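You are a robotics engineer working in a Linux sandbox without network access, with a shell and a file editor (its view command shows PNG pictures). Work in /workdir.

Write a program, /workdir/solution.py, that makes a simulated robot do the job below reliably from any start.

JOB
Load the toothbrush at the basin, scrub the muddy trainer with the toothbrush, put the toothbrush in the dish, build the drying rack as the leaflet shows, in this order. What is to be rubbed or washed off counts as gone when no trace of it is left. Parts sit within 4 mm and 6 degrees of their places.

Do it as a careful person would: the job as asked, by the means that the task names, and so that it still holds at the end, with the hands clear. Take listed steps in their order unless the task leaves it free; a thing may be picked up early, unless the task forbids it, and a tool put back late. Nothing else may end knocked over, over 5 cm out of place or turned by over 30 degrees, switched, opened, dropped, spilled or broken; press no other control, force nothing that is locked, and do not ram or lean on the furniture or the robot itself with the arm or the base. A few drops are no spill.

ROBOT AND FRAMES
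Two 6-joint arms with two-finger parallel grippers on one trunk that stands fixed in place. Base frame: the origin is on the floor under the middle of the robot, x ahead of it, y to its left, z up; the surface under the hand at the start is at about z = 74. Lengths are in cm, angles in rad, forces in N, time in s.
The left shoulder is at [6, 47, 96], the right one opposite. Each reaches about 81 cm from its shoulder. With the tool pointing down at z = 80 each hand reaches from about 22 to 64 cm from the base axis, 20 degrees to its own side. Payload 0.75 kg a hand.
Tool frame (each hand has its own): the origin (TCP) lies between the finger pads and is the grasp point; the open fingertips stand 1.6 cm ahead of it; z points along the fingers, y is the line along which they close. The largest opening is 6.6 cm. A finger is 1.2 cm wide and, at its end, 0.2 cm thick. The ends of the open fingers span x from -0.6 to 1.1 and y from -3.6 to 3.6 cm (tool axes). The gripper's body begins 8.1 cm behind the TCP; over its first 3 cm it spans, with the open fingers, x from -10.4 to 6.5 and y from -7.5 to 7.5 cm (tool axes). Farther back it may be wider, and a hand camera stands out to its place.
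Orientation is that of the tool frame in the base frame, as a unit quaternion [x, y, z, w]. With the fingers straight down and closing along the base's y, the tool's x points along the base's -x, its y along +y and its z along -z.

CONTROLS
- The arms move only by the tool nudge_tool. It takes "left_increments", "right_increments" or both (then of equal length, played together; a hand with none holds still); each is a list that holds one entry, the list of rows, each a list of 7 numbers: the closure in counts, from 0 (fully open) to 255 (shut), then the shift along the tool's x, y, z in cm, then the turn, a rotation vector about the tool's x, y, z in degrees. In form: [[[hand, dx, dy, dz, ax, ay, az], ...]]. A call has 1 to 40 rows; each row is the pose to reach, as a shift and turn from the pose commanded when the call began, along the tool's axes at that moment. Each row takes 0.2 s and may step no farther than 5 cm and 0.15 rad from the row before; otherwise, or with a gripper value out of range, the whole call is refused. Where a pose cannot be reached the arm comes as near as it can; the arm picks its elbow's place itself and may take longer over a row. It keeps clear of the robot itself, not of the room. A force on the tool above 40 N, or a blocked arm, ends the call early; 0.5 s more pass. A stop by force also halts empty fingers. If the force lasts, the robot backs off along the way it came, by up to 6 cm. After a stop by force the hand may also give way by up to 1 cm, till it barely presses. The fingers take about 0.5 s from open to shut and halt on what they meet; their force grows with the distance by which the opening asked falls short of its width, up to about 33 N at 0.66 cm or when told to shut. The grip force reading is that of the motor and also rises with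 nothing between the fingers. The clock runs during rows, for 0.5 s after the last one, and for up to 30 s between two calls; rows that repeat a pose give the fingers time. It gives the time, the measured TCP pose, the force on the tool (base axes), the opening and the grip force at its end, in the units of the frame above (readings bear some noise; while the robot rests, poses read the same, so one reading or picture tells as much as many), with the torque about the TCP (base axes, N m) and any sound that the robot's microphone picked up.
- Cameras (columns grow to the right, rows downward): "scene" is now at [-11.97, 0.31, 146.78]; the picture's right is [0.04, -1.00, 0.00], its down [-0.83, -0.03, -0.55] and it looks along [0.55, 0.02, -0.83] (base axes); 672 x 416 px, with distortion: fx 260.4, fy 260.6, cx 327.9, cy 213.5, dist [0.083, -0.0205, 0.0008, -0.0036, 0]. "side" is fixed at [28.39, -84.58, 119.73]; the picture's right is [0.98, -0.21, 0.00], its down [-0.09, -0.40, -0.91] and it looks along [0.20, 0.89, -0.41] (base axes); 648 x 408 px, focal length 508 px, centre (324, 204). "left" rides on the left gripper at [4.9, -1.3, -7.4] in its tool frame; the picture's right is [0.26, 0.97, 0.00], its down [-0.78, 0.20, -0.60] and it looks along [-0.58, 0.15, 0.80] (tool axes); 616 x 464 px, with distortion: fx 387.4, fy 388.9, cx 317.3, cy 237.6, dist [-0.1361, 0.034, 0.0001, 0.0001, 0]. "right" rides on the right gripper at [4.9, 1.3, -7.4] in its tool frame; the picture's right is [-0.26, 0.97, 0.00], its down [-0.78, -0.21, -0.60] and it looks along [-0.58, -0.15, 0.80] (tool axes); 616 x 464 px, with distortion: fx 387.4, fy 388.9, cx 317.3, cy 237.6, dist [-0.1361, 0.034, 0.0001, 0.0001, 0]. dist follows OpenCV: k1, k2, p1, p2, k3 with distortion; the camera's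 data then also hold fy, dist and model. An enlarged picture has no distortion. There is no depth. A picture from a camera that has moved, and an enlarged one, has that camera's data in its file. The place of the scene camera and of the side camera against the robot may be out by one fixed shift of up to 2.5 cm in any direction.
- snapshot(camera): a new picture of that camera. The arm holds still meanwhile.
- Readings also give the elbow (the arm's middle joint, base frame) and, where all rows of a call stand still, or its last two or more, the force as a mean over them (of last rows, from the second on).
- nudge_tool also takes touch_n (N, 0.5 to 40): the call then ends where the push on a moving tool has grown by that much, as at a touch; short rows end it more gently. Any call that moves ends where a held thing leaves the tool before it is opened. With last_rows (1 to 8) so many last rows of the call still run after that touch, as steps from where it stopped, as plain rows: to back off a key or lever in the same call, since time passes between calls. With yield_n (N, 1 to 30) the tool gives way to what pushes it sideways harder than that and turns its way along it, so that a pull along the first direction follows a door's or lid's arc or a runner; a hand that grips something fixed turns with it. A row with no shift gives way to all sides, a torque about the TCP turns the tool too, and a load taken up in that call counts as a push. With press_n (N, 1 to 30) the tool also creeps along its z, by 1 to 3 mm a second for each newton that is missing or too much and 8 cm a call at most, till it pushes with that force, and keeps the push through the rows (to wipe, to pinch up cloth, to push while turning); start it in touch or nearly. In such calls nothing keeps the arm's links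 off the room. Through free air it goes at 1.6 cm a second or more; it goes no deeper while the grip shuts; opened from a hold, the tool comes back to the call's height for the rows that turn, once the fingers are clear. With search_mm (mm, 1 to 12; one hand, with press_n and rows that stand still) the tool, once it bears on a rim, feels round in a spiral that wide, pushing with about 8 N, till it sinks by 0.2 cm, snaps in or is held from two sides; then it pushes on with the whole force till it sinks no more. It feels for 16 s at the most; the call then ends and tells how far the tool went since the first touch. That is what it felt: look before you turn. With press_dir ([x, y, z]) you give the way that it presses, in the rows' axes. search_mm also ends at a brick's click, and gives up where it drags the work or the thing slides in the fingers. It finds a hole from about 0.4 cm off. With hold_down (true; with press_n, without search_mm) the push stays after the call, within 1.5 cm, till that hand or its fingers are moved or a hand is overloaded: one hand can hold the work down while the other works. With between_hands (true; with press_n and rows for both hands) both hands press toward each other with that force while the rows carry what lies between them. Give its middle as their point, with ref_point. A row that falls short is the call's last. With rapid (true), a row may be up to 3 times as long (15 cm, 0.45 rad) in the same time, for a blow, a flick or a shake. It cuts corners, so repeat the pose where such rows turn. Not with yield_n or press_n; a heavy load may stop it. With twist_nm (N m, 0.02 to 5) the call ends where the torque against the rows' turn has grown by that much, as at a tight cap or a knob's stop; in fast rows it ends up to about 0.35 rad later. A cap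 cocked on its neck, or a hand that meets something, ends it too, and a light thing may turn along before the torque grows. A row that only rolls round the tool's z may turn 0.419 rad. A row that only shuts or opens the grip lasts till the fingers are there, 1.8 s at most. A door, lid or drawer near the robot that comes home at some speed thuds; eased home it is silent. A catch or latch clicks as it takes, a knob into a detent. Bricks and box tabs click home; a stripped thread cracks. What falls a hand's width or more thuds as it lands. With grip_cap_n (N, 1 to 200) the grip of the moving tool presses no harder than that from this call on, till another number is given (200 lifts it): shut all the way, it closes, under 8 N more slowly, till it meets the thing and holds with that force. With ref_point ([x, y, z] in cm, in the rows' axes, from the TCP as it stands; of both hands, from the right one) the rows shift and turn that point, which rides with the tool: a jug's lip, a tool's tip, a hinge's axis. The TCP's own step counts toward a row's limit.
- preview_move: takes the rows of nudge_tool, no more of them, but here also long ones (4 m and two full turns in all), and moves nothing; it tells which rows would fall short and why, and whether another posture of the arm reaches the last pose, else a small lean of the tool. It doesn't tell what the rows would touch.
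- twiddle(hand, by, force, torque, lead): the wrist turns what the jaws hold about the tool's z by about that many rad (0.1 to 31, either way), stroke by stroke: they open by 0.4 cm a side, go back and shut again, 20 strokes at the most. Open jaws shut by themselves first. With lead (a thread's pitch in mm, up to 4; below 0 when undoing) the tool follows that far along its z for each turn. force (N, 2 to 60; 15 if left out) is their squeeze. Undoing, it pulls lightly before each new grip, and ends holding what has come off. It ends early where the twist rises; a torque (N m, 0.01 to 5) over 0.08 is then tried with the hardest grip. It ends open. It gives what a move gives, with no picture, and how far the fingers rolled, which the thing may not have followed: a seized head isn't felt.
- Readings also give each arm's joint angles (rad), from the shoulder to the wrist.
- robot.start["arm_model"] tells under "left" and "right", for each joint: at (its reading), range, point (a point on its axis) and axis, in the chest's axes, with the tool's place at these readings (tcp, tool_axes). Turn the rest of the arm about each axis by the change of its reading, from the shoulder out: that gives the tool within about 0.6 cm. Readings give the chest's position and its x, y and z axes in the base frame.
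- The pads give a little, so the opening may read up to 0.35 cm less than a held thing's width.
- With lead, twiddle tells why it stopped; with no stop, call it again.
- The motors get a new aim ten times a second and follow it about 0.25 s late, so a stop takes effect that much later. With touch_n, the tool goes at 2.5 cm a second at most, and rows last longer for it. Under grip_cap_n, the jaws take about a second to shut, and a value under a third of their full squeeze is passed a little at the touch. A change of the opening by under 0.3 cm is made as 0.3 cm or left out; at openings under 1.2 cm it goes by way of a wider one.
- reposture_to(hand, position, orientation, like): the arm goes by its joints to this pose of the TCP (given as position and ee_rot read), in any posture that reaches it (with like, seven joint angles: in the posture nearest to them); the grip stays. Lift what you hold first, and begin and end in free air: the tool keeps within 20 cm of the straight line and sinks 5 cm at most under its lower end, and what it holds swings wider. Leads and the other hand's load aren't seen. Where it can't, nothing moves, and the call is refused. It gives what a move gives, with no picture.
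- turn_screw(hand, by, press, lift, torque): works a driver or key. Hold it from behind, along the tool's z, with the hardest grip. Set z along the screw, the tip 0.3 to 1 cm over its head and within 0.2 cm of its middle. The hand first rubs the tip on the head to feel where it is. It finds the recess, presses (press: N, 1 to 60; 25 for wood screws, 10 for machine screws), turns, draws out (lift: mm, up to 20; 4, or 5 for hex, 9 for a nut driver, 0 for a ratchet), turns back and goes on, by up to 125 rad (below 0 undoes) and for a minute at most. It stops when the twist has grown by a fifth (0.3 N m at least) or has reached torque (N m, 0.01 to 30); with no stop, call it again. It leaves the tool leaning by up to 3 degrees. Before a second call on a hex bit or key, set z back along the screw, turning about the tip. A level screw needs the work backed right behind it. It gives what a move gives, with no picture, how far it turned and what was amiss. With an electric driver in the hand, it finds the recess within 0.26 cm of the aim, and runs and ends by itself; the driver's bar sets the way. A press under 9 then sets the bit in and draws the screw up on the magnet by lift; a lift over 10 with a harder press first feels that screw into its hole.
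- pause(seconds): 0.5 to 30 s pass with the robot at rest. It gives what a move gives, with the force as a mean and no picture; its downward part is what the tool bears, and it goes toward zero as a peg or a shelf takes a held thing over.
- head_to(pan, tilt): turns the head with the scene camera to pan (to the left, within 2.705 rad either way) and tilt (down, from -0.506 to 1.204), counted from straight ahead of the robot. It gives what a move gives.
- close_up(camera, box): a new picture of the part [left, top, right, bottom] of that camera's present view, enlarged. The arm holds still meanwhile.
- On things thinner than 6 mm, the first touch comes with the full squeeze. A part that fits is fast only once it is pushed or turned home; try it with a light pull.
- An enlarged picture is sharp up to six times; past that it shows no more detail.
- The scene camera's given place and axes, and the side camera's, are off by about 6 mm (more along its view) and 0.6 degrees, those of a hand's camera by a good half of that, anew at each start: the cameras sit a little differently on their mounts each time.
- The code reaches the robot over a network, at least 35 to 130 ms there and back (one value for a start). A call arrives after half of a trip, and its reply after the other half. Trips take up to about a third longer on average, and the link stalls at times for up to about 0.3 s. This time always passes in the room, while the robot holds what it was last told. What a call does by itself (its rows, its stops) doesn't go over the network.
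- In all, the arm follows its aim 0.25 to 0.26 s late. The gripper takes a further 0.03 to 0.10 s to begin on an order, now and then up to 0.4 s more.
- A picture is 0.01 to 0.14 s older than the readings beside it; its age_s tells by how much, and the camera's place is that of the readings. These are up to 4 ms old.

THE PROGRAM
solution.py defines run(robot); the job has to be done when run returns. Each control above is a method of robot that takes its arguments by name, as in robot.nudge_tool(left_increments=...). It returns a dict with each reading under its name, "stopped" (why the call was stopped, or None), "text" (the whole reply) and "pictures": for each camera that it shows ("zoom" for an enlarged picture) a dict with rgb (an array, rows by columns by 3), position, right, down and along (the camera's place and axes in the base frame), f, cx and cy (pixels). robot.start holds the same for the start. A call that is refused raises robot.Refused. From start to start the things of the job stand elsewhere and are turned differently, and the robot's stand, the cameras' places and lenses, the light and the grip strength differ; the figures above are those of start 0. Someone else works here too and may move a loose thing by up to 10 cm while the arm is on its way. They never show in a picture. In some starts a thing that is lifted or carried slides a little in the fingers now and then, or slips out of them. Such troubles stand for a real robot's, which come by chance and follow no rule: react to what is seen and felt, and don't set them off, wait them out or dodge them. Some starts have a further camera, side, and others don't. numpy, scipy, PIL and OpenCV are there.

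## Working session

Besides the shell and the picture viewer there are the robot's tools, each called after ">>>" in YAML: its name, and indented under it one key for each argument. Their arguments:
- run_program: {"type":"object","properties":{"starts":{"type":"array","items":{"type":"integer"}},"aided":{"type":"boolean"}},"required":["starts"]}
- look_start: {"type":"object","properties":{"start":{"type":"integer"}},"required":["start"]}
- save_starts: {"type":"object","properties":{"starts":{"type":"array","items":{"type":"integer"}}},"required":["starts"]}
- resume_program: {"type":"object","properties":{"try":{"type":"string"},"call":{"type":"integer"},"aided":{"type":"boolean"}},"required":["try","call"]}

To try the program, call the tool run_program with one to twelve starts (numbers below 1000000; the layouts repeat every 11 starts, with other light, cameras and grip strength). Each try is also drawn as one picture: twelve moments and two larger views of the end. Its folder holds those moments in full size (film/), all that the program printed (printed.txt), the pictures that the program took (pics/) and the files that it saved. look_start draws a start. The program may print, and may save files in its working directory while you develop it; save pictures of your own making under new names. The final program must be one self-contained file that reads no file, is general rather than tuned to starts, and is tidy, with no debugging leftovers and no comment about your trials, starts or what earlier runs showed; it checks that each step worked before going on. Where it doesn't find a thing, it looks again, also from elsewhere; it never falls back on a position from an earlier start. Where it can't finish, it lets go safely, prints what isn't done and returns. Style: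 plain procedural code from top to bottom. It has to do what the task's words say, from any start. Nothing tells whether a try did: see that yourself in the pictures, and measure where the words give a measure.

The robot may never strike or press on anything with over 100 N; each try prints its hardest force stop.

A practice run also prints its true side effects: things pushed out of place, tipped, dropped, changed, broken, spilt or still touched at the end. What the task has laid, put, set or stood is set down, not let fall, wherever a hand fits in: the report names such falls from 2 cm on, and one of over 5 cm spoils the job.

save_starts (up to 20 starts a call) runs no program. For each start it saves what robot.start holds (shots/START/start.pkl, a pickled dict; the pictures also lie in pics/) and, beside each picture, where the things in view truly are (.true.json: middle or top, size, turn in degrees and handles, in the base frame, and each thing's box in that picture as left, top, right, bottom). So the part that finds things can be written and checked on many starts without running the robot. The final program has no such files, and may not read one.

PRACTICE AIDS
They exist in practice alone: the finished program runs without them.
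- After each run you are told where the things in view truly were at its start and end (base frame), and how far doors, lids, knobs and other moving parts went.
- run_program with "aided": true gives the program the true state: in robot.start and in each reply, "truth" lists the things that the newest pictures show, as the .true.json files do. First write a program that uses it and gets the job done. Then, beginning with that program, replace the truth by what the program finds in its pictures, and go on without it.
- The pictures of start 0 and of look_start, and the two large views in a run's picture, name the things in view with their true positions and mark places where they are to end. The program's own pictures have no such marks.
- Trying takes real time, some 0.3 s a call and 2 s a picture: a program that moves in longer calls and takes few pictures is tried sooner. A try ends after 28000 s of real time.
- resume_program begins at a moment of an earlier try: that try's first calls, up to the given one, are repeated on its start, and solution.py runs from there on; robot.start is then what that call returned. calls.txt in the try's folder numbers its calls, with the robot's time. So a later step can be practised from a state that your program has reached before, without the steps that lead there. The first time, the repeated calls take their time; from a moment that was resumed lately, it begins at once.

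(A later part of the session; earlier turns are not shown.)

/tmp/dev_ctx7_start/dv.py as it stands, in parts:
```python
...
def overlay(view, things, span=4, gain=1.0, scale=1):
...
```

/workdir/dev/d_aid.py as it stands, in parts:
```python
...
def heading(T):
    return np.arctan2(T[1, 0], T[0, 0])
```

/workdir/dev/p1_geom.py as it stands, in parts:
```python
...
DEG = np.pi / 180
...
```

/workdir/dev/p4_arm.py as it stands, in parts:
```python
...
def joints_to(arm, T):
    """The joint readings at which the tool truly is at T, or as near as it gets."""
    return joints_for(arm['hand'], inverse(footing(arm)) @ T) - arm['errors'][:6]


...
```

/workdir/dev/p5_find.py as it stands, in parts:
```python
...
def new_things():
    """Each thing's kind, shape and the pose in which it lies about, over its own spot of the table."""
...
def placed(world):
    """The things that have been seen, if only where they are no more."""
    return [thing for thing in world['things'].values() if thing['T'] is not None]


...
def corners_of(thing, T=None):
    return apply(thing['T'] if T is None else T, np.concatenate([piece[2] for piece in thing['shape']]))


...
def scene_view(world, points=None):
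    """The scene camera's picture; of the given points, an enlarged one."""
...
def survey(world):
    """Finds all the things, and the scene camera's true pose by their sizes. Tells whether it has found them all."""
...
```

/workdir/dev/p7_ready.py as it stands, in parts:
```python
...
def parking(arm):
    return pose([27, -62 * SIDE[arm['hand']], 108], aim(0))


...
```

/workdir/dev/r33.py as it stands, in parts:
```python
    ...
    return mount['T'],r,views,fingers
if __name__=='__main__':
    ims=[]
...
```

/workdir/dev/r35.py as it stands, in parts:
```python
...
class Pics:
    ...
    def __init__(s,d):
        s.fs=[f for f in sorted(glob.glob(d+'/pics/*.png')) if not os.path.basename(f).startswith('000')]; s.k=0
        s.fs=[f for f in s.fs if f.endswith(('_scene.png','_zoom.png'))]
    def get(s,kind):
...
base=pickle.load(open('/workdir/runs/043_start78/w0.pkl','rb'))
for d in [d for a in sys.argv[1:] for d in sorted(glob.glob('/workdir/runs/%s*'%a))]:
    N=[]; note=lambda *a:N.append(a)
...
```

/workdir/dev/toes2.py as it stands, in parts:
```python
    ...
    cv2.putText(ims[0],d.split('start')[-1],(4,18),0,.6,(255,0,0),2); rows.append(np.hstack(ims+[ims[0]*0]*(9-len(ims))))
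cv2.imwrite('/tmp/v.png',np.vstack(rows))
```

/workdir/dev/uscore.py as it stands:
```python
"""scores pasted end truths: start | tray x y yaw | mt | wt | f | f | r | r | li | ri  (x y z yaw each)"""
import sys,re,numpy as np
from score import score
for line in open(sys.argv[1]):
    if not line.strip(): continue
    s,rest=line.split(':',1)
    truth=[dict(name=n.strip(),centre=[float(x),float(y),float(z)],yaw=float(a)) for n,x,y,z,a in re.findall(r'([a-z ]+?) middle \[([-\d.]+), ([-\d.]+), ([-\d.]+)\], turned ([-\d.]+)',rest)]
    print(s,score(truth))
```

```bash
cd /workdir/dev; md5sum ../solution.py /tmp/solution_045.py; cat > /tmp/e045.txt <<'E'
96: toothbrush middle [35.5, 56.3, 74.9], turned 180.0; muddy trainer middle [41.4, -1.7, 80.2], turned -3.0; rack tray middle [41.6, 4.0, 75.4], turned -92.0; side frame middle [42.1, 17.2, 82.6], turned 88.0; cross rail middle [47.6, 3.9, 90.2], turned 88.0; side frame middle [41.2, -9.2, 82.6], turned -92.0; cross rail middle [35.6, 4.3, 90.2], turned 88.0; washed trainer middle [41.8, 9.8, 80.2], turned -1.0; left washed insole middle [37.0, 9.9, 91.0], turned -2.0; right washed insole middle [36.7, -1.7, 91.0], turned -2.0; dish middle [35.5, 56.1, 74.8], turned -91.0
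97: toothbrush middle [30.5, 51.0, 74.9], turned -21.0; muddy trainer middle [36.8, -5.8, 80.2], turned -2.0; rack tray middle [37.0, -0.4, 75.4], turned -92.0; side frame middle [37.6, 12.8, 82.6], turned 88.0; cross rail middle [43.0, -0.6, 90.2], turned -92.0; side frame middle [36.6, -13.6, 82.6], turned -92.0; cross rail middle [31.1, -0.2, 90.2], turned 88.0; washed trainer middle [37.2, 5.2, 80.2], turned -2.0; left washed insole middle [32.5, 5.6, 91.0], turned -2.0; right washed insole middle [32.1, -6.0, 91.0], turned -2.0; dish middle [30.5, 51.0, 74.8], turned -111.0
98: toothbrush middle [30.7, 50.6, 74.9], turned 14.0; muddy trainer middle [36.6, -6.2, 80.2], turned 3.0; rack tray middle [36.2, -0.7, 75.4], turned -87.0; side frame middle [35.5, 12.5, 82.6], turned 93.0; cross rail middle [42.1, -0.3, 90.2], turned -87.0; side frame middle [36.9, -13.8, 82.6], turned -87.0; cross rail middle [30.3, -1.0, 90.2], turned 93.0; washed trainer middle [36.0, 5.1, 80.2], turned 4.0; left washed insole middle [31.0, 5.0, 91.0], turned 3.0; right washed insole middle [31.9, -6.8, 91.0], turned 3.0; dish middle [30.5, 50.5, 74.8], turned -76.0
99: toothbrush middle [34.2, 61.8, 74.9], turned 2.0; muddy trainer middle [34.0, 5.4, 80.2], turned 2.0; rack tray middle [33.9, 10.9, 75.4], turned -89.0; side frame middle [33.6, 24.1, 82.6], turned 91.0; cross rail middle [39.9, 11.2, 90.2], turned -89.0; side frame middle [34.2, -2.3, 82.6], turned -89.0; cross rail middle [28.0, 10.9, 90.2], turned 91.0; washed trainer middle [33.9, 16.6, 80.2], turned 2.0; left washed insole middle [29.0, 16.6, 91.0], turned 2.0; right washed insole middle [29.2, 4.8, 91.0], turned 2.0; dish middle [34.3, 61.7, 74.8], turned -88.0
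100: toothbrush middle [34.7, 50.8, 74.9], turned -180.0; muddy trainer middle [40.1, -6.2, 80.2], turned 1.0; rack tray middle [40.0, -0.6, 75.4], turned -89.0; side frame middle [39.9, 12.6, 82.6], turned 91.0; cross rail middle [46.0, -0.7, 90.2], turned 91.0; side frame middle [40.2, -13.8, 82.6], turned -89.0; cross rail middle [34.1, -0.4, 90.2], turned 91.0; washed trainer middle [40.0, 5.1, 80.2], turned 1.0; left washed insole middle [35.1, 5.2, 91.0], turned 1.0; right washed insole middle [35.3, -6.5, 91.0], turned 0.0; dish middle [34.8, 50.7, 74.8], turned -90.0
101: toothbrush middle [36.5, 51.6, 74.9], turned -178.0; muddy trainer middle [42.4, -1.4, 80.2], turned 1.0; rack tray middle [42.3, 4.1, 75.4], turned -90.0; side frame middle [42.3, 17.3, 82.6], turned 90.0; cross rail middle [48.3, 4.3, 90.2], turned 90.0; side frame middle [42.4, -9.1, 82.6], turned -90.0; cross rail middle [36.3, 4.0, 90.2], turned 90.0; washed trainer middle [42.2, 9.8, 80.2], turned 3.0; left washed insole middle [37.5, 9.9, 91.0], turned 0.0; right washed insole middle [37.6, -1.8, 91.0], turned 0.0; dish middle [36.4, 51.4, 74.8], turned -89.0
102: toothbrush middle [35.9, 53.7, 74.9], turned 5.0; muddy trainer middle [43.1, -1.3, 80.2], turned 0.0; rack tray middle [43.0, 4.3, 75.4], turned -90.0; side frame middle [43.0, 17.5, 82.6], turned 90.0; cross rail middle [49.1, 4.5, 90.2], turned 90.0; side frame middle [43.0, -8.9, 82.6], turned -90.0; cross rail middle [37.1, 4.5, 90.2], turned 90.0; washed trainer middle [43.0, 9.8, 80.2], turned 0.0; left washed insole middle [38.1, 10.2, 91.0], turned 0.0; right washed insole middle [38.2, -1.5, 91.0], turned 0.0; dish middle [35.9, 53.8, 74.8], turned -79.0
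103: toothbrush middle [30.5, 61.6, 74.9], turned 174.0; muddy trainer middle [35.6, -0.1, 80.2], turned 2.0; rack tray middle [35.5, 5.3, 75.4], turned -89.0; side frame middle [35.3, 18.5, 82.6], turned 91.0; cross rail middle [29.5, 5.1, 90.2], turned 91.0; side frame middle [35.8, -7.9, 82.6], turned -89.0; cross rail middle [41.5, 5.6, 90.2], turned -89.0; washed trainer middle [35.4, 11.1, 80.2], turned 2.0; left washed insole middle [30.6, 11.0, 91.0], turned 1.0; right washed insole middle [30.9, -0.6, 91.0], turned 1.0; dish middle [30.3, 61.6, 74.8], turned -97.0
104: toothbrush middle [31.6, 37.5, 74.9], turned 0.0; muddy trainer middle [35.5, -16.4, 80.2], turned 2.0; rack tray middle [35.2, -10.8, 75.4], turned -87.0; side frame middle [34.7, 2.4, 82.7], turned 93.0; cross rail middle [41.3, -10.5, 90.2], turned -87.0; side frame middle [35.8, -24.0, 82.6], turned -87.0; cross rail middle [29.3, -11.3, 90.2], turned 93.0; washed trainer middle [35.0, -5.1, 80.2], turned 3.0; left washed insole middle [30.2, -5.2, 91.0], turned 3.0; right washed insole middle [30.8, -16.8, 91.0], turned 3.0; dish middle [31.5, 37.5, 74.8], turned -90.0
105: toothbrush middle [35.5, 55.1, 74.9], turned 173.0; muddy trainer middle [39.7, 0.8, 80.2], turned 2.0; rack tray middle [39.5, 6.3, 75.4], turned -89.0; side frame middle [39.2, 19.5, 82.6], turned 91.0; cross rail middle [45.4, 6.6, 90.2], turned -89.0; side frame middle [39.8, -6.9, 82.6], turned -89.0; cross rail middle [33.5, 6.1, 90.2], turned 91.0; washed trainer middle [39.3, 12.0, 80.2], turned 3.0; left washed insole middle [34.4, 12.0, 91.0], turned 1.0; right washed insole middle [34.9, 0.4, 91.0], turned 1.0; dish middle [35.5, 55.1, 74.8], turned -97.0
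106: toothbrush middle [31.3, 47.3, 74.9], turned 3.0; muddy trainer middle [34.5, -5.8, 80.2], turned -2.0; rack tray middle [34.7, 0.0, 75.4], turned -91.0; side frame middle [35.1, 13.2, 82.6], turned 89.0; cross rail middle [40.8, 0.0, 90.2], turned -91.0; side frame middle [34.5, -13.2, 82.6], turned -91.0; cross rail middle [28.8, 0.3, 90.2], turned 89.0; washed trainer middle [35.0, 5.8, 80.2], turned -1.0; left washed insole middle [29.9, 5.9, 91.0], turned -2.0; right washed insole middle [29.8, -5.7, 91.0], turned -1.0; dish middle [31.3, 47.2, 74.8], turned -93.0
E
python3 uscore.py /tmp/e045.txt | cut -c1-200
```

```text
e68162b50deab2c2e2bee60e9388674e  ../solution.py
e68162b50deab2c2e2bee60e9388674e  /tmp/solution_045.py
96 worst 0.21 n=9 mt(-0.0 -0.1 -1) wt(+0.0 +0.2 +1) sf(+0.0 +0.0 +0) sf(+0.0 -0.0 +0) cr(-0.0 +0.1 +0) cr(-0.0 +0.1 +0) li(+0.0 -0.1 +0) ri(+0.1 -0.0 +0) brush 0.2 z74.9
97 worst 0.20 n=9 mt(+0.0 +0.2 +0) wt(-0.0 +0.0 +0) sf(+0.1 +0.0 +0) sf(+0.1 -0.0 +0) cr(+0.0 +0.0 +0) cr(+0.1 -0.0 +0) li(+0.1 +0.0 +0) ri(+0.1 +0.0 +0) brush 0.0 z74.9
98 worst 0.23 n=9 mt(+0.1 +0.1 +0) wt(+0.1 +0.2 +1) sf(+0.0 +0.0 +0) sf(+0.0 +0.1 +0) cr(-0.1 +0.1 +0) cr(+0.1 +0.0 +0) li(-0.1 +0.1 +0) ri(+0.2 -0.0 +0) brush 0.2 z74.9
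99 worst 0.18 n=9 mt(-0.0 +0.1 +1) wt(+0.1 +0.1 +1) sf(+0.0 +0.0 +0) sf(+0.0 -0.0 +0) cr(+0.0 +0.2 +0) cr(+0.1 +0.1 +0) li(+0.0 -0.0 +1) ri(-0.0 -0.2 +1) brush 0.1 z74.9
100 worst 0.29 n=9 mt(+0.0 -0.0 +0) wt(+0.1 +0.1 +0) sf(+0.0 +0.0 +0) sf(+0.0 -0.0 +0) cr(-0.0 -0.2 +0) cr(+0.1 +0.3 +0) li(-0.0 +0.0 +0) ri(+0.0 -0.0 -1) brush 0.1 z74.9
101 worst 0.18 n=9 mt(+0.1 +0.1 +1) wt(-0.1 +0.1 +3) sf(+0.0 -0.0 +0) sf(+0.0 -0.0 +0) cr(+0.0 +0.2 +0) cr(-0.0 -0.1 +0) li(+0.0 -0.0 +0) ri(+0.1 -0.1 +0) brush 0.2 z74.9
102 worst 0.22 n=9 mt(+0.1 +0.0 +0) wt(+0.0 -0.1 +0) sf(+0.0 +0.0 +0) sf(+0.0 +0.0 +0) cr(+0.1 +0.2 +0) cr(+0.1 +0.2 +0) li(-0.1 +0.1 +0) ri(+0.0 +0.0 +0) brush 0.1 z74.9
103 worst 0.20 n=9 mt(-0.0 +0.2 +1) wt(+0.0 +0.2 +1) sf(+0.0 +0.0 +0) sf(+0.0 -0.0 +0) cr(-0.0 -0.1 +0) cr(+0.0 +0.2 +0) li(+0.0 -0.0 +0) ri(+0.1 +0.0 +0) brush 0.2 z74.9
104 worst 0.26 n=9 mt(+0.1 -0.0 +0) wt(+0.0 +0.1 +1) sf(+0.1 +0.0 +1) sf(+0.0 -0.0 +1) cr(+0.1 +0.0 +1) cr(+0.1 -0.2 +1) li(+0.0 -0.0 +1) ri(+0.1 +0.0 +1) brush 0.1 z74.9
105 worst 0.19 n=9 mt(+0.1 +0.1 +1) wt(-0.1 +0.1 +2) sf(-0.0 +0.0 +0) sf(+0.0 -0.0 +0) cr(-0.1 +0.2 +0) cr(-0.0 -0.1 +0) li(-0.2 -0.0 +0) ri(+0.1 +0.0 +0) brush 0.0 z74.9
106 worst 0.27 n=9 mt(-0.1 -0.2 -1) wt(+0.2 +0.2 +0) sf(+0.1 +0.0 +0) sf(+0.1 -0.0 +0) cr(+0.1 +0.1 +0) cr(+0.1 +0.2 +0) li(-0.1 -0.0 -1) ri(+0.0 +0.0 +0) brush 0.1 z74.9
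```

```bash
cd /workdir/dev; cat > r36.py <<'E'
"""replays the first survey from a run's pics/ folder and draws the tray's fit"""
src=open('/workdir/dev/r35.py').read().split("for d in [d for a")[0]; exec(src)
def replay(d):
    R=Pics(d); n=[i for i,f in enumerate(R.fs) if f.endswith('_zoom.png')][0]; R.k=n-3
    world=dict(robot=R,things=new_things(),arms=base['arms'],fixtures=[])
    for arm in world['arms'].values(): arm['errors']=np.zeros(11); arm['q']=joints_to(arm,parking(arm)); arm['width']=6.6
    ok=survey(world); R.k=n
    view=scene_view(world,corners_of(world['things']['tray']))
    return world,view,ok
if __name__=='__main__':
    world,view,ok=replay(glob.glob('/workdir/runs/%s*'%sys.argv[1])[0])
    for t in world['things'].values(): print(t['name'],t['T'][:3,3],'%.1f'%(heading(t['T'])/DEG))
    cv2.imwrite('/tmp/v.png',overlay(view,placed(world),3,1.2,2)[:,:,::-1])
E
python3 r36.py 045_start86
```

```text
refit [0.51 0.53]
refit [0.43 0.65]
refit [0.34 0.39]
refit [0.48 0.41]
refit [0.64 0.55]
refit [0.98 0.97]
refit [1. 1.]
refit [0.34 0.34]
refit [0.91]
refit [0.91]
refit [0.55]
refit [0.34]
refit [0.36]
refit [0.38]
survey [0.91 0.86 1.   0.96 0.97 0.97 0.95 1.   1.   0.99 1.   1.  ]
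tray [36.89  0.64 74.  ] -2.6
basin [62.86 29.82 74.  ] -5.1
dish [30.7  51.49 74.  ] -21.1
toothbrush [55.59 46.61 76.03] -17.2
left trainer [33.03 34.74 74.  ] 0.4
right trainer [37.32 22.77 74.  ] -3.4
frame1 [62.14 -7.67 74.6 ] -1.3
frame2 [64.18 14.65 74.6 ] 2.4
rail1 [ 34.44 -24.04  74.9 ] -90.7
rail2 [ 35.1  -19.23  74.9 ] -90.8
left insole [ 34.81 -34.81  75.6 ] -2.7
right insole [ 34.24 -46.14  75.6 ] -2.8
```

View /tmp/v.png

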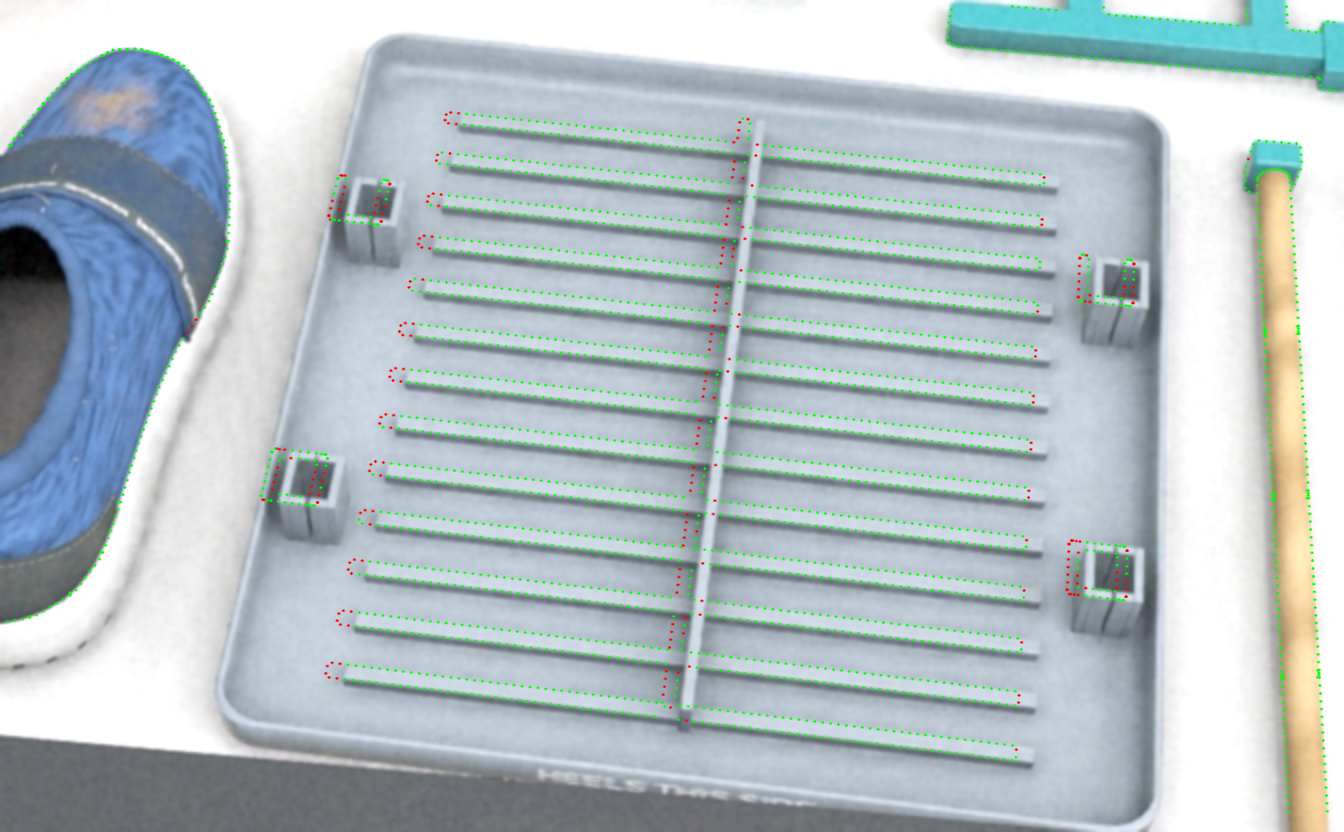

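```bash
cd /workdir/dev && md5sum ../solution.py /tmp/solution_045.py && grep -n "seat_tray" *.py && sed -n '/^def seat_tray/,/^def [a-z_]*(.*):$/p' p5_find.py && cat r36.py && cat ed.py
```

```text
e68162b50deab2c2e2bee60e9388674e  ../solution.py
e68162b50deab2c2e2bee60e9388674e  /tmp/solution_045.py
p5_find.py:281:        seat_tray(views[:1], things['tray'])
p5_find.py:311:def seat_tray(views, tray):
p9_carry.py:71:                seat_tray([scene_view(world, corners_of(thing))], thing)
def seat_tray(views, tray):
    """The tray's ribs repeat and its outline is square, so it is fitted from several poses."""
    starts = [tray['T'] @ pose([x, 0, 0], rz(yaw)) for yaw in (0, np.pi / 2) for x in (0, -0.8, 0.8)]
    T = max((refitted(views, [tray], [T]) for T in starts), key=lambda trial: trial[0])[1][0]
    tray['T'] = T if T[0, 0] > 0 else T @ pose(R=rz(np.pi))
"""replays the first survey from a run's pics/ folder and draws the tray's fit"""
src=open('/workdir/dev/r35.py').read().split("for d in [d for a")[0]; exec(src)
def replay(d):
    R=Pics(d); n=[i for i,f in enumerate(R.fs) if f.endswith('_zoom.png')][0]; R.k=n-3
    world=dict(robot=R,things=new_things(),arms=base['arms'],fixtures=[])
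    for arm in world['arms'].values(): arm['errors']=np.zeros(11); arm['q']=joints_to(arm,parking(arm)); arm['width']=6.6
    ok=survey(world); R.k=n
    view=scene_view(world,corners_of(world['things']['tray']))
    return world,view,ok
if __name__=='__main__':
    world,view,ok=replay(glob.glob('/workdir/runs/%s*'%sys.argv[1])[0])
    for t in world['things'].values(): print(t['name'],t['T'][:3,3],'%.1f'%(heading(t['T'])/DEG))
    cv2.imwrite('/tmp/v.png',overlay(view,placed(world),3,1.2,2)[:,:,::-1])
def sub(f,a,b,n=1):
    s=open(f).read(); assert a in s,(f,a); open(f,'w').write(s.replace(a,b,n))
def swap(f,start,end,new):
    s=open(f).read(); a=s.index(start); b=s.index(end,a) if end else len(s); open(f,'w').write(s[:a]+new+s[b:])
```

```bash
cd /workdir/dev && cat p5_find.py
```

```text
# ---------------------------------------------------------------- finding the things

# Colours against the table's white: the logarithms of red over green, of blue over green and of green.
COLOURS = ((TEAL, (-.65, .01, -.42)), (TEAL, (-.9, .02, -.8)), (TEAL, (-.4, .01, -.3)), (WOOD, (.17, -.33, -.45)),
           (CLOTH, (-.3, .33, -1)), (CLOTH, (-.15, .15, -1.15)), (RED, (.55, -.12, -.88)), (RED, (.3, -.05, -.7)),
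           (YELLOW, (.16, -1.1, -.26)), (GREEN, (-.66, -.39, -.6)), (GREEN, (-.35, -.25, -.45)),
           (SOLE, (-.12, .01, -1.1)), (GREY, (-.07, .06, -.5)), (GREY, (-.08, .08, -.8)), (PLAIN, (0, 0, 0)),
           (PLAIN, (0, -.04, -.35)), (PLAIN, (0, -.1, -.7)), (PLAIN, (0, 0, -1.2)), (PLAIN, (0, 0, -1.9)),
           (PLAIN, (-.2, -.15, -.35)))
MISTAKEN = {SOLE: (SOLE, CLOTH, PLAIN), WOOD: (WOOD, YELLOW)}


def new_things():
    """Each thing's kind, shape and the pose in which it lies about, over its own spot of the table."""
    flat = np.eye(4)
    lying = pose([0, 0, 0.6], rx(np.pi / 2)) @ pose([0, 0, -8.25])
    table = (('tray', 'tray', tray_shape(), flat), ('basin', 'basin', basin_shape(), flat),
             ('dish', 'dish', dish_shape(), flat), ('toothbrush', 'brush', brush_shape(), pose([0, 0, 2.03])),
             ('left trainer', 'trainer', trainer_shape(1), flat), ('right trainer', 'trainer', trainer_shape(-1), flat),
             ('frame1', 'frame', frame_shape(), lying), ('frame2', 'frame', frame_shape(), lying),
             ('rail1', 'rail', rail_shape(), pose([0, 0, 0.9])), ('rail2', 'rail', rail_shape(), pose([0, 0, 0.9])),
             ('left insole', 'insole', insole_shape(1), pose([0, 0, 1.6])),
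             ('right insole', 'insole', insole_shape(-1), pose([0, 0, 1.6])))
    return {name: dict(name=name, kind=kind, shape=shape, lying=rest, side=-1 if 'right' in name else 1, T=None,
                       flat=True, lost=True, moves=0, searches=0)
            for name, kind, shape, rest in table}


def plan_view(view, span=(-85, 85), scale=4.0):
    """The picture as if its camera looked straight down, so that a thing looks alike wherever it lies in the span of y."""
    place = eye(view)[:3, 3]
    plan = dict(body=dict(T=pose(place, np.array([[0, -1.0, 0], [-1, 0, 0], [0, 0, -1]]))), mount=np.eye(4),
                f=np.full(2, scale * (place[2] - TABLE)), centre=scale * np.array([85 - place[1], 98 - place[0]]))
    size = (int(80 * scale), int(165 * scale))
    ground = on_level(plan, np.mgrid[:size[0], :size[1]][::-1].transpose(1, 2, 0), TABLE).reshape(*size, 3)
    pixels = np.float32(np.clip(project(view, ground), -9, 9999))
    deck = DECK_X + max(DECK_X - place[0], 0) * (DECK_Z - TABLE) / (place[2] - DECK_Z)
    plan['valid'] = (sample(view['valid'], pixels, False) & (ground[..., 0] > deck + 1)
                     & (ground[..., 1] > span[0]) & (ground[..., 1] < span[1]))
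    plan['image'] = cv2.remap(view['image'], pixels[..., 0], pixels[..., 1], cv2.INTER_LINEAR)
    bright = plan['valid'] & (np.abs(ground[..., 1]) < 55) & (plan['image'].min(-1) > 0.8)
    if bright.any():
        plan['image'] /= np.median(plan['image'][bright], axis=0)
    return plan


def table_span(view):
    """From which y to which the white table is seen."""
    plan = plan_view(view)
    white = plan['valid'] & (plan['image'].min(-1) > 0.72) & (np.ptp(plan['image'], axis=-1) < 0.07)
    x, y, _ = on_level(plan, np.argwhere(ndimage.binary_opening(white, iterations=3))[:, ::-1], TABLE).T
    counts, edges = np.histogram(y[x < 70], np.arange(-85.1, 86))
    seen = edges[:-1][counts > 320]
    return (seen.min() + 2, seen.max() - 1) if len(seen) else (-85, 85)


def likeness(view):
    """For each tint, how like it each pixel is, from -1 to 1; 0 where the picture tells nothing."""
    logs = np.log(np.maximum(view['image'], 0) + 0.02)
    colours = np.stack([logs[..., 0] - logs[..., 1], logs[..., 2] - logs[..., 1], logs[..., 1] * 0.3], -1)
    far = np.stack([np.linalg.norm(colours - np.float32(colour) * (1, 1, 0.3), axis=-1) for _, colour in COLOURS])
    tints = np.array([tint for tint, _ in COLOURS])
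    return {tint: np.float32(np.clip((far[tints != tint].min(0) - far[tints == tint].min(0)) / 0.05, -1, 1)
                             * view['valid']) for tint in set(tints) - {PLAIN}}


def match(plan, maps, thing, T, reach):
    """How well the thing, turned as at T, fits the plan at best within so many cm of T, and its pose there."""
    scale = plan['f'][0] / (eye(plan)[2, 3] - TABLE)
    corners = project(plan, apply(T, np.concatenate([piece[2] for piece in thing['shape']])))
    low, high = np.int32(corners.min(0) - 1.5 * scale), np.int32(corners.max(0) + 1.5 * scale)
    window = dict(plan, centre=plan['centre'] - low, valid=np.ones((high - low)[::-1], bool))
    labels, total, weight = paint(window, [dict(thing, T=T)])[0], 0, 0
    labels[labels == LIT] = GREY
    slack = int(reach * scale)
    for tint in set(np.unique(labels)) & set(maps):
        inside = np.uint8(labels == tint)
        around = cv2.dilate(inside, np.ones((int(scale) * 2 + 1,) * 2, np.uint8)) * (labels < 0)
        template = np.float32(inside - 0.4 * around * inside.sum() / max(around.sum(), 1))
        area = cv2.warpAffine(maps[tint], np.float32([[1, 0, slack - low[0]], [0, 1, slack - low[1]]]),
                              tuple((high - low + 2 * slack).tolist()), flags=cv2.INTER_NEAREST, borderValue=-1)
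        total = total + cv2.matchTemplate(area, template, cv2.TM_CCORR) / np.sqrt(inside.sum())
        weight += 1.4 * np.sqrt(inside.sum())
    row, column = np.unravel_index(total.argmax(), total.shape)
    shift = np.array([slack - row, slack - column, 0]) / scale * (eye(plan)[2, 3] - T[2, 3]) / (eye(plan)[2, 3] - TABLE)
    return total.max() / weight, moved(T, shift)


def spot(plan, maps, thing, near=(50, 0), reach=70):
    """Searches the plan for the thing lying about. Gives how well it fits, up to 1, and its pose."""
    rough = dict(plan, f=plan['f'] / 2, centre=(plan['centre'] - 0.5) / 2)
    small = {tint: cv2.resize(plane, None, fx=0.5, fy=0.5, interpolation=cv2.INTER_AREA) for tint, plane in maps.items()}
    period = dict(basin=1, tray=90, dish=180, rail=180).get(thing['kind'], 360)
    found = [match(rough, small, thing, pose([*near, TABLE], rz(yaw * DEG)) @ thing['lying'], reach)
             for yaw in np.arange(0, period, 6) - period // 2]
    found = [match(plan, maps, thing, T, 5) for _, T in sorted(found, key=lambda pair: -pair[0])[:6]]
    T = max(found, key=lambda pair: pair[0])[1]
    return max((match(plan, maps, thing, moved(T, [0, 0, 0, 0, 0, yaw * DEG]), 1.5) for yaw in range(-5, 6)),
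               key=lambda pair: pair[0])


def strike_out(plan, maps, things, overlaid=False):
    """Takes what these things cover out of the maps. If they may hide or bear another, only their own tints go."""
    labels = paint(plan, things)[0]
    covered = ndimage.binary_dilation(labels >= 0)
    for tint, plane in maps.items():
        if overlaid:
            alike = (labels >= 0) & np.isin(labels % len(TINTS), MISTAKEN.get(tint, tint))
            plane[covered] = np.maximum(plane[covered], 0)
            plane[ndimage.binary_dilation(alike, iterations=2)] = 0
        else:
            plane[covered] = np.minimum(plane[covered], -0.3)


def coloured_points(view, things, body):
    """Points on the things in view, or on the one that is the body, with their tints."""
    labels, pieces = paint(view, things)
    random, places, tints = np.random.default_rng(0), [], []
    for number, tint, pixels, corners in pieces:
        if tint in dict(COLOURS) and tint != PLAIN and (body is view['body'] or body is things[number]):
            count = int(np.sqrt(min(cv2.contourArea(np.float32(pixels)), 40000)) / 3) + 1
            inner = apply(eye(view), random.dirichlet(np.full(len(corners), 1.2 / len(corners)), count) @ corners)
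            inner = inner[sample(labels, project(view, inner), -1) == number * len(TINTS) + tint]
            places += list(inner)
            tints += [tint] * len(inner)
    chosen = random.permutation(len(places))[:600]
    return np.reshape(places, (-1, 3))[chosen], np.array(tints)[chosen]


def roughly(views, things, body, cover):
    """Brings a body, known to that covariance, to where the things' colours fall on those of the pictures."""
    clues = [(view, likeness(view), *coloured_points(view, things, body)) for view in views]
    clues = [clue for clue in clues if len(clue[2]) >= 20]
    for view, maps, _, _ in clues:
        if body is not view['body']:
            strike_out(view, maps, [thing for thing in things if thing is not body], True)
    random, centre, mean, spread = np.random.default_rng(0), body['T'][:3, 3], np.zeros(6), cover
    for blur in (10, 8, 6, 5, 4, 3, 2, 2) if clues else ():
        steps = random.multivariate_normal(mean, spread, 700)
        turns = Rotation.from_rotvec(steps[:, 3:]).as_matrix()
        score = -0.002 * np.einsum('ni,ij,nj->n', steps, np.linalg.inv(cover), steps)
        for view, maps, places, tints in clues:
            if body is view['body']:
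                pixels = project(view, (places - centre - steps[:, None, :3]) @ turns + centre)
            else:
                pixels = project(view, (places - centre) @ turns.transpose(0, 2, 1) + centre + steps[:, None, :3])
            score += sum(sample(cv2.GaussianBlur(maps[tint], (0, 0), blur), pixels[:, tints == tint], -0.2).sum(1)
                         for tint in set(tints)) / len(places)
        best = steps[np.argsort(-score)[:40]]
        mean, spread = best.mean(0), 1.3 * np.cov(best.T) + 0.001 * cover
    body['T'] = moved(body['T'], mean)


# ---------------------------------------------------------------- looking

ON_TABLE = np.array([1, 1, 0, 0, 0, 4 * DEG])
SCENE_SPREAD = np.r_[[1.5] * 3, [0.7 * DEG] * 3]


def placed(world):
    """The things that have been seen, if only where they are no more."""
    return [thing for thing in world['things'].values() if thing['T'] is not None]


def known(world):
    return [thing for thing in world['things'].values() if not thing['lost']]


def corners_of(thing, T=None):
    return apply(thing['T'] if T is None else T, np.concatenate([piece[2] for piece in thing['shape']]))


def arm_shape(arm):
    """The whole arm as pieces in the base frame."""
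    T, places = tool(arm), apply(footing(arm), chain(arm['hand'], arm['q'] + arm['errors'][:6])[1])
    ball = np.r_[box(*[(-2.8, 2.8)] * 3), 4.3 * np.eye(3), -4.3 * np.eye(3)]
    links = [np.r_[a + ball * size, b + ball] for a, b, size in ((places[1] - (0, 0, 8), places[1], 2),
                                                                 (places[1], places[2], 1.2), (*places[2:4], 1.5))]
    return [(3, HIDING, points) for points in links + [
        apply(T, piece[2]) for piece in hand_shape() + finger_shape(arm['width'], HIDING)]]


def screen(view, shapes, margin):
    """Marks what these shapes hide, and so many pixels around it, as unseen."""
    hidden = np.uint8(paint(view, shapes)[0] >= 0)
    view['valid'] = view['valid'] & (cv2.dilate(hidden, np.ones((2 * margin + 1,) * 2, np.uint8)) == 0)
    return view


def scene_view(world, points=None):
    """The scene camera's picture; of the given points, an enlarged one."""
    scene, robot = world['scene'], world['robot']
    if points is None:
        picture = robot.snapshot(camera='scene')['pictures']['scene']
    else:
        lens = scene['lens']
        K = np.array([[lens['f'], 0, lens['cx']], [0, lens.get('fy', lens['f']), lens['cy']], [0, 0, 1]])
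        pixels = cv2.projectPoints(apply(inverse(scene['T']), points), np.zeros(3), np.zeros(3), K,
                                   np.array(lens.get('dist', np.zeros(5)), float))[0][:, 0]
        size = np.array(lens['rgb'].shape[1::-1], float)
        half = size * np.clip(((np.ptp(pixels, axis=0) + 10) / size).max(), 1 / 6, 1) / 2
        middle = np.clip((pixels.min(0) + pixels.max(0)) / 2, half, size - half)
        picture = robot.close_up(camera='scene', box=np.r_[middle - half, middle + half].tolist())['pictures']['zoom']
    view = make_view(picture, scene, np.eye(4))
    deck = dict(T=np.eye(4), shape=[(3, HIDING, box((0, DECK_X + 0.4), (-70, 70), [DECK_Z]))])
    arms = [dict(T=np.eye(4), shape=arm_shape(arm)) for arm in world['arms'].values()]
    return screen(view, arms + [deck], int(view['f'][0] / 200))


def hand_view(world, arm, picture=None, q=None):
    picture = picture or world['robot'].snapshot(camera=arm['hand'])['pictures'][arm['hand']]
    q = arm['q'] if q is None else q
    view = make_view(picture, dict(T=tool(arm, q), q=q), arm['mount'])
    others = [dict(T=np.eye(4), shape=arm_shape(other)) for other in world['arms'].values() if other is not arm]
    return screen(view, others + [dict(T=view['body']['T'], shape=finger_shape(arm['width'], HIDING))], 5)


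def spans_for(view, spread):
    """Search widths in pixels, from one that covers this spread of a hand's pose down to the finest."""
    widest = np.clip(3 * view['f'][0] * (spread[:3].max() / 20 + spread[3:].max()), 6, 24)
    return [span for span in (24, 16, 10, 6, 4, 3) if span <= widest * 1.3]


def localise(world, arm, view):
    """Finds the hand's true pose from the things in its picture and learns from it. Tells whether they fitted."""
    body, things = view['body'], known(world)
    body['T'] = tool(arm, body['q'])
    A = error_terms(arm, body['q'])
    cover = A @ arm['cover'] @ A.T + np.diag(np.r_[[0.15] * 3, [0.3 * DEG] * 3] ** 2)
    spread = np.sqrt(np.diag(cover))
    if spread[:3].max() > 0.6:
        roughly([view], things, body, cover)
    steady = [thing for thing in things if thing is not arm['held']]
    spans = spans_for(view, spread)
    fit([view], things, [(body, spread)], spans[:-2], only=[thing for thing in steady if thing['kind'] != 'tray'])
    result = fit([view], things, [(body, np.r_[[1] * 3, [2 * DEG] * 3])], (6, 4, 3), only=steady)
    seen = result['seen'] * [thing is not arm['held'] for thing in things]
    note('localise', arm['hand'], gap(tool(arm, body['q']), body['T']) * [1, 1, 1, 57, 57, 57], seen.sum(), seen @ result['share'] / (seen.sum() + 1))
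    if seen.sum() < 500 or seen @ result['share'] < 0.7 * seen.sum():
        body['T'] = tool(arm, body['q'])
        return False
    arm['looks'].append(dict(q=body['q'], T=body['T'], cover=result['cover']))
    calibrate(arm)
    return True


def line_up(world, view):
    """Shifts the scene camera, and all that it has found, so that the deck's dark edge is seen where it is."""
    xs = DECK_X + np.arange(-5, 5, 0.1)
    pixels = project(view, box(xs, range(-40, 41, 2), [DECK_Z])).reshape(len(xs), -1, 2)
    light = ndimage.gaussian_filter1d(np.median(sample(view['image'].mean(-1), pixels), axis=1), 2)
    for body in [world['scene']] + placed(world):
        body['T'] = moved(body['T'], [DECK_X - xs[np.diff(light).argmax()], 0, 0])


def survey(world):
    """Finds all the things, and the scene camera's true pose by their sizes. Tells whether it has found them all."""
    things, picture = world['things'], world['robot'].snapshot(camera='scene')['pictures']['scene']
    scene = world['scene'] = dict(T=camera_pose(picture), lens=picture)
    line_up(world, scene_view(world))
    whole = world['view'] = scene_view(world)
    world['span'] = table_span(whole)
    plan = plan_view(whole, world['span'])
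    maps = likeness(plan)
    for thing in things.values():
        score, thing['T'] = spot(plan, maps, thing)
        if score < 0.2:
            thing.update(T=None, lost=True)
        else:
            strike_out(plan, maps, [thing])
    found = placed(world)
    views = [scene_view(world, corners_of(thing)) for thing in found]
    fit(views, found, [(thing, ON_TABLE) for thing in found if thing['kind'] != 'tray'], (20, 14, 8))
    free = [(thing, ON_TABLE) for thing in found if thing['kind'] != 'tray'] + [(scene, SCENE_SPREAD)]
    for _ in range(2):
        sort_pairs(views, found)
        fit(views, found, free, (12, 8, 5), only=[thing for thing, _ in free])
    if things['tray']['T'] is not None:
        seat_tray(views[:1], things['tray'])
    result = fit(views, found, [(thing, ON_TABLE) for thing in found] + [(scene, SCENE_SPREAD)], (5, 4, 3, 3))
    note('survey', result['share'])
    line_up(world, whole)
    for thing, share in zip(found, result['share']):
        thing['lost'] = share < 0.55
    return len(known(world)) == len(things)


def refitted(views, things, poses):
    """How well the things fit from these poses on, and where they end."""
    trial = [dict(thing, T=T) for thing, T in zip(things, poses)]
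    if not trial:
        return 0, []
    result = fit(views, trial, [(thing, ON_TABLE) for thing in trial], (12, 8, 5, 3, 2))
    note('refit', result['share'])
    return result['share'].mean(), [thing['T'] for thing in trial]


def sort_pairs(views, things):
    """Tells left from right by the outlines, given a view of each thing. This is sure only once the camera is fitted."""
    for kind in ('trainer', 'insole'):
        pair = [thing for thing in things if thing['kind'] == kind]
        own = [view for view, thing in zip(views, things) if thing['kind'] == kind]
        poses = [thing['T'] for thing in pair]
        _, poses = max((refitted(own, pair, order) for order in (poses, poses[::-1])), key=lambda trial: trial[0])
        for thing, T in zip(pair, poses):
            thing['T'] = T


def seat_tray(views, tray):
    """The tray's ribs repeat and its outline is square, so it is fitted from several poses."""
    starts = [tray['T'] @ pose([x, 0, 0], rz(yaw)) for yaw in (0, np.pi / 2) for x in (0, -0.8, 0.8)]
    T = max((refitted(views, [tray], [T]) for T in starts), key=lambda trial: trial[0])[1][0]
    tray['T'] = T if T[0, 0] > 0 else T @ pose(R=rz(np.pi))
```

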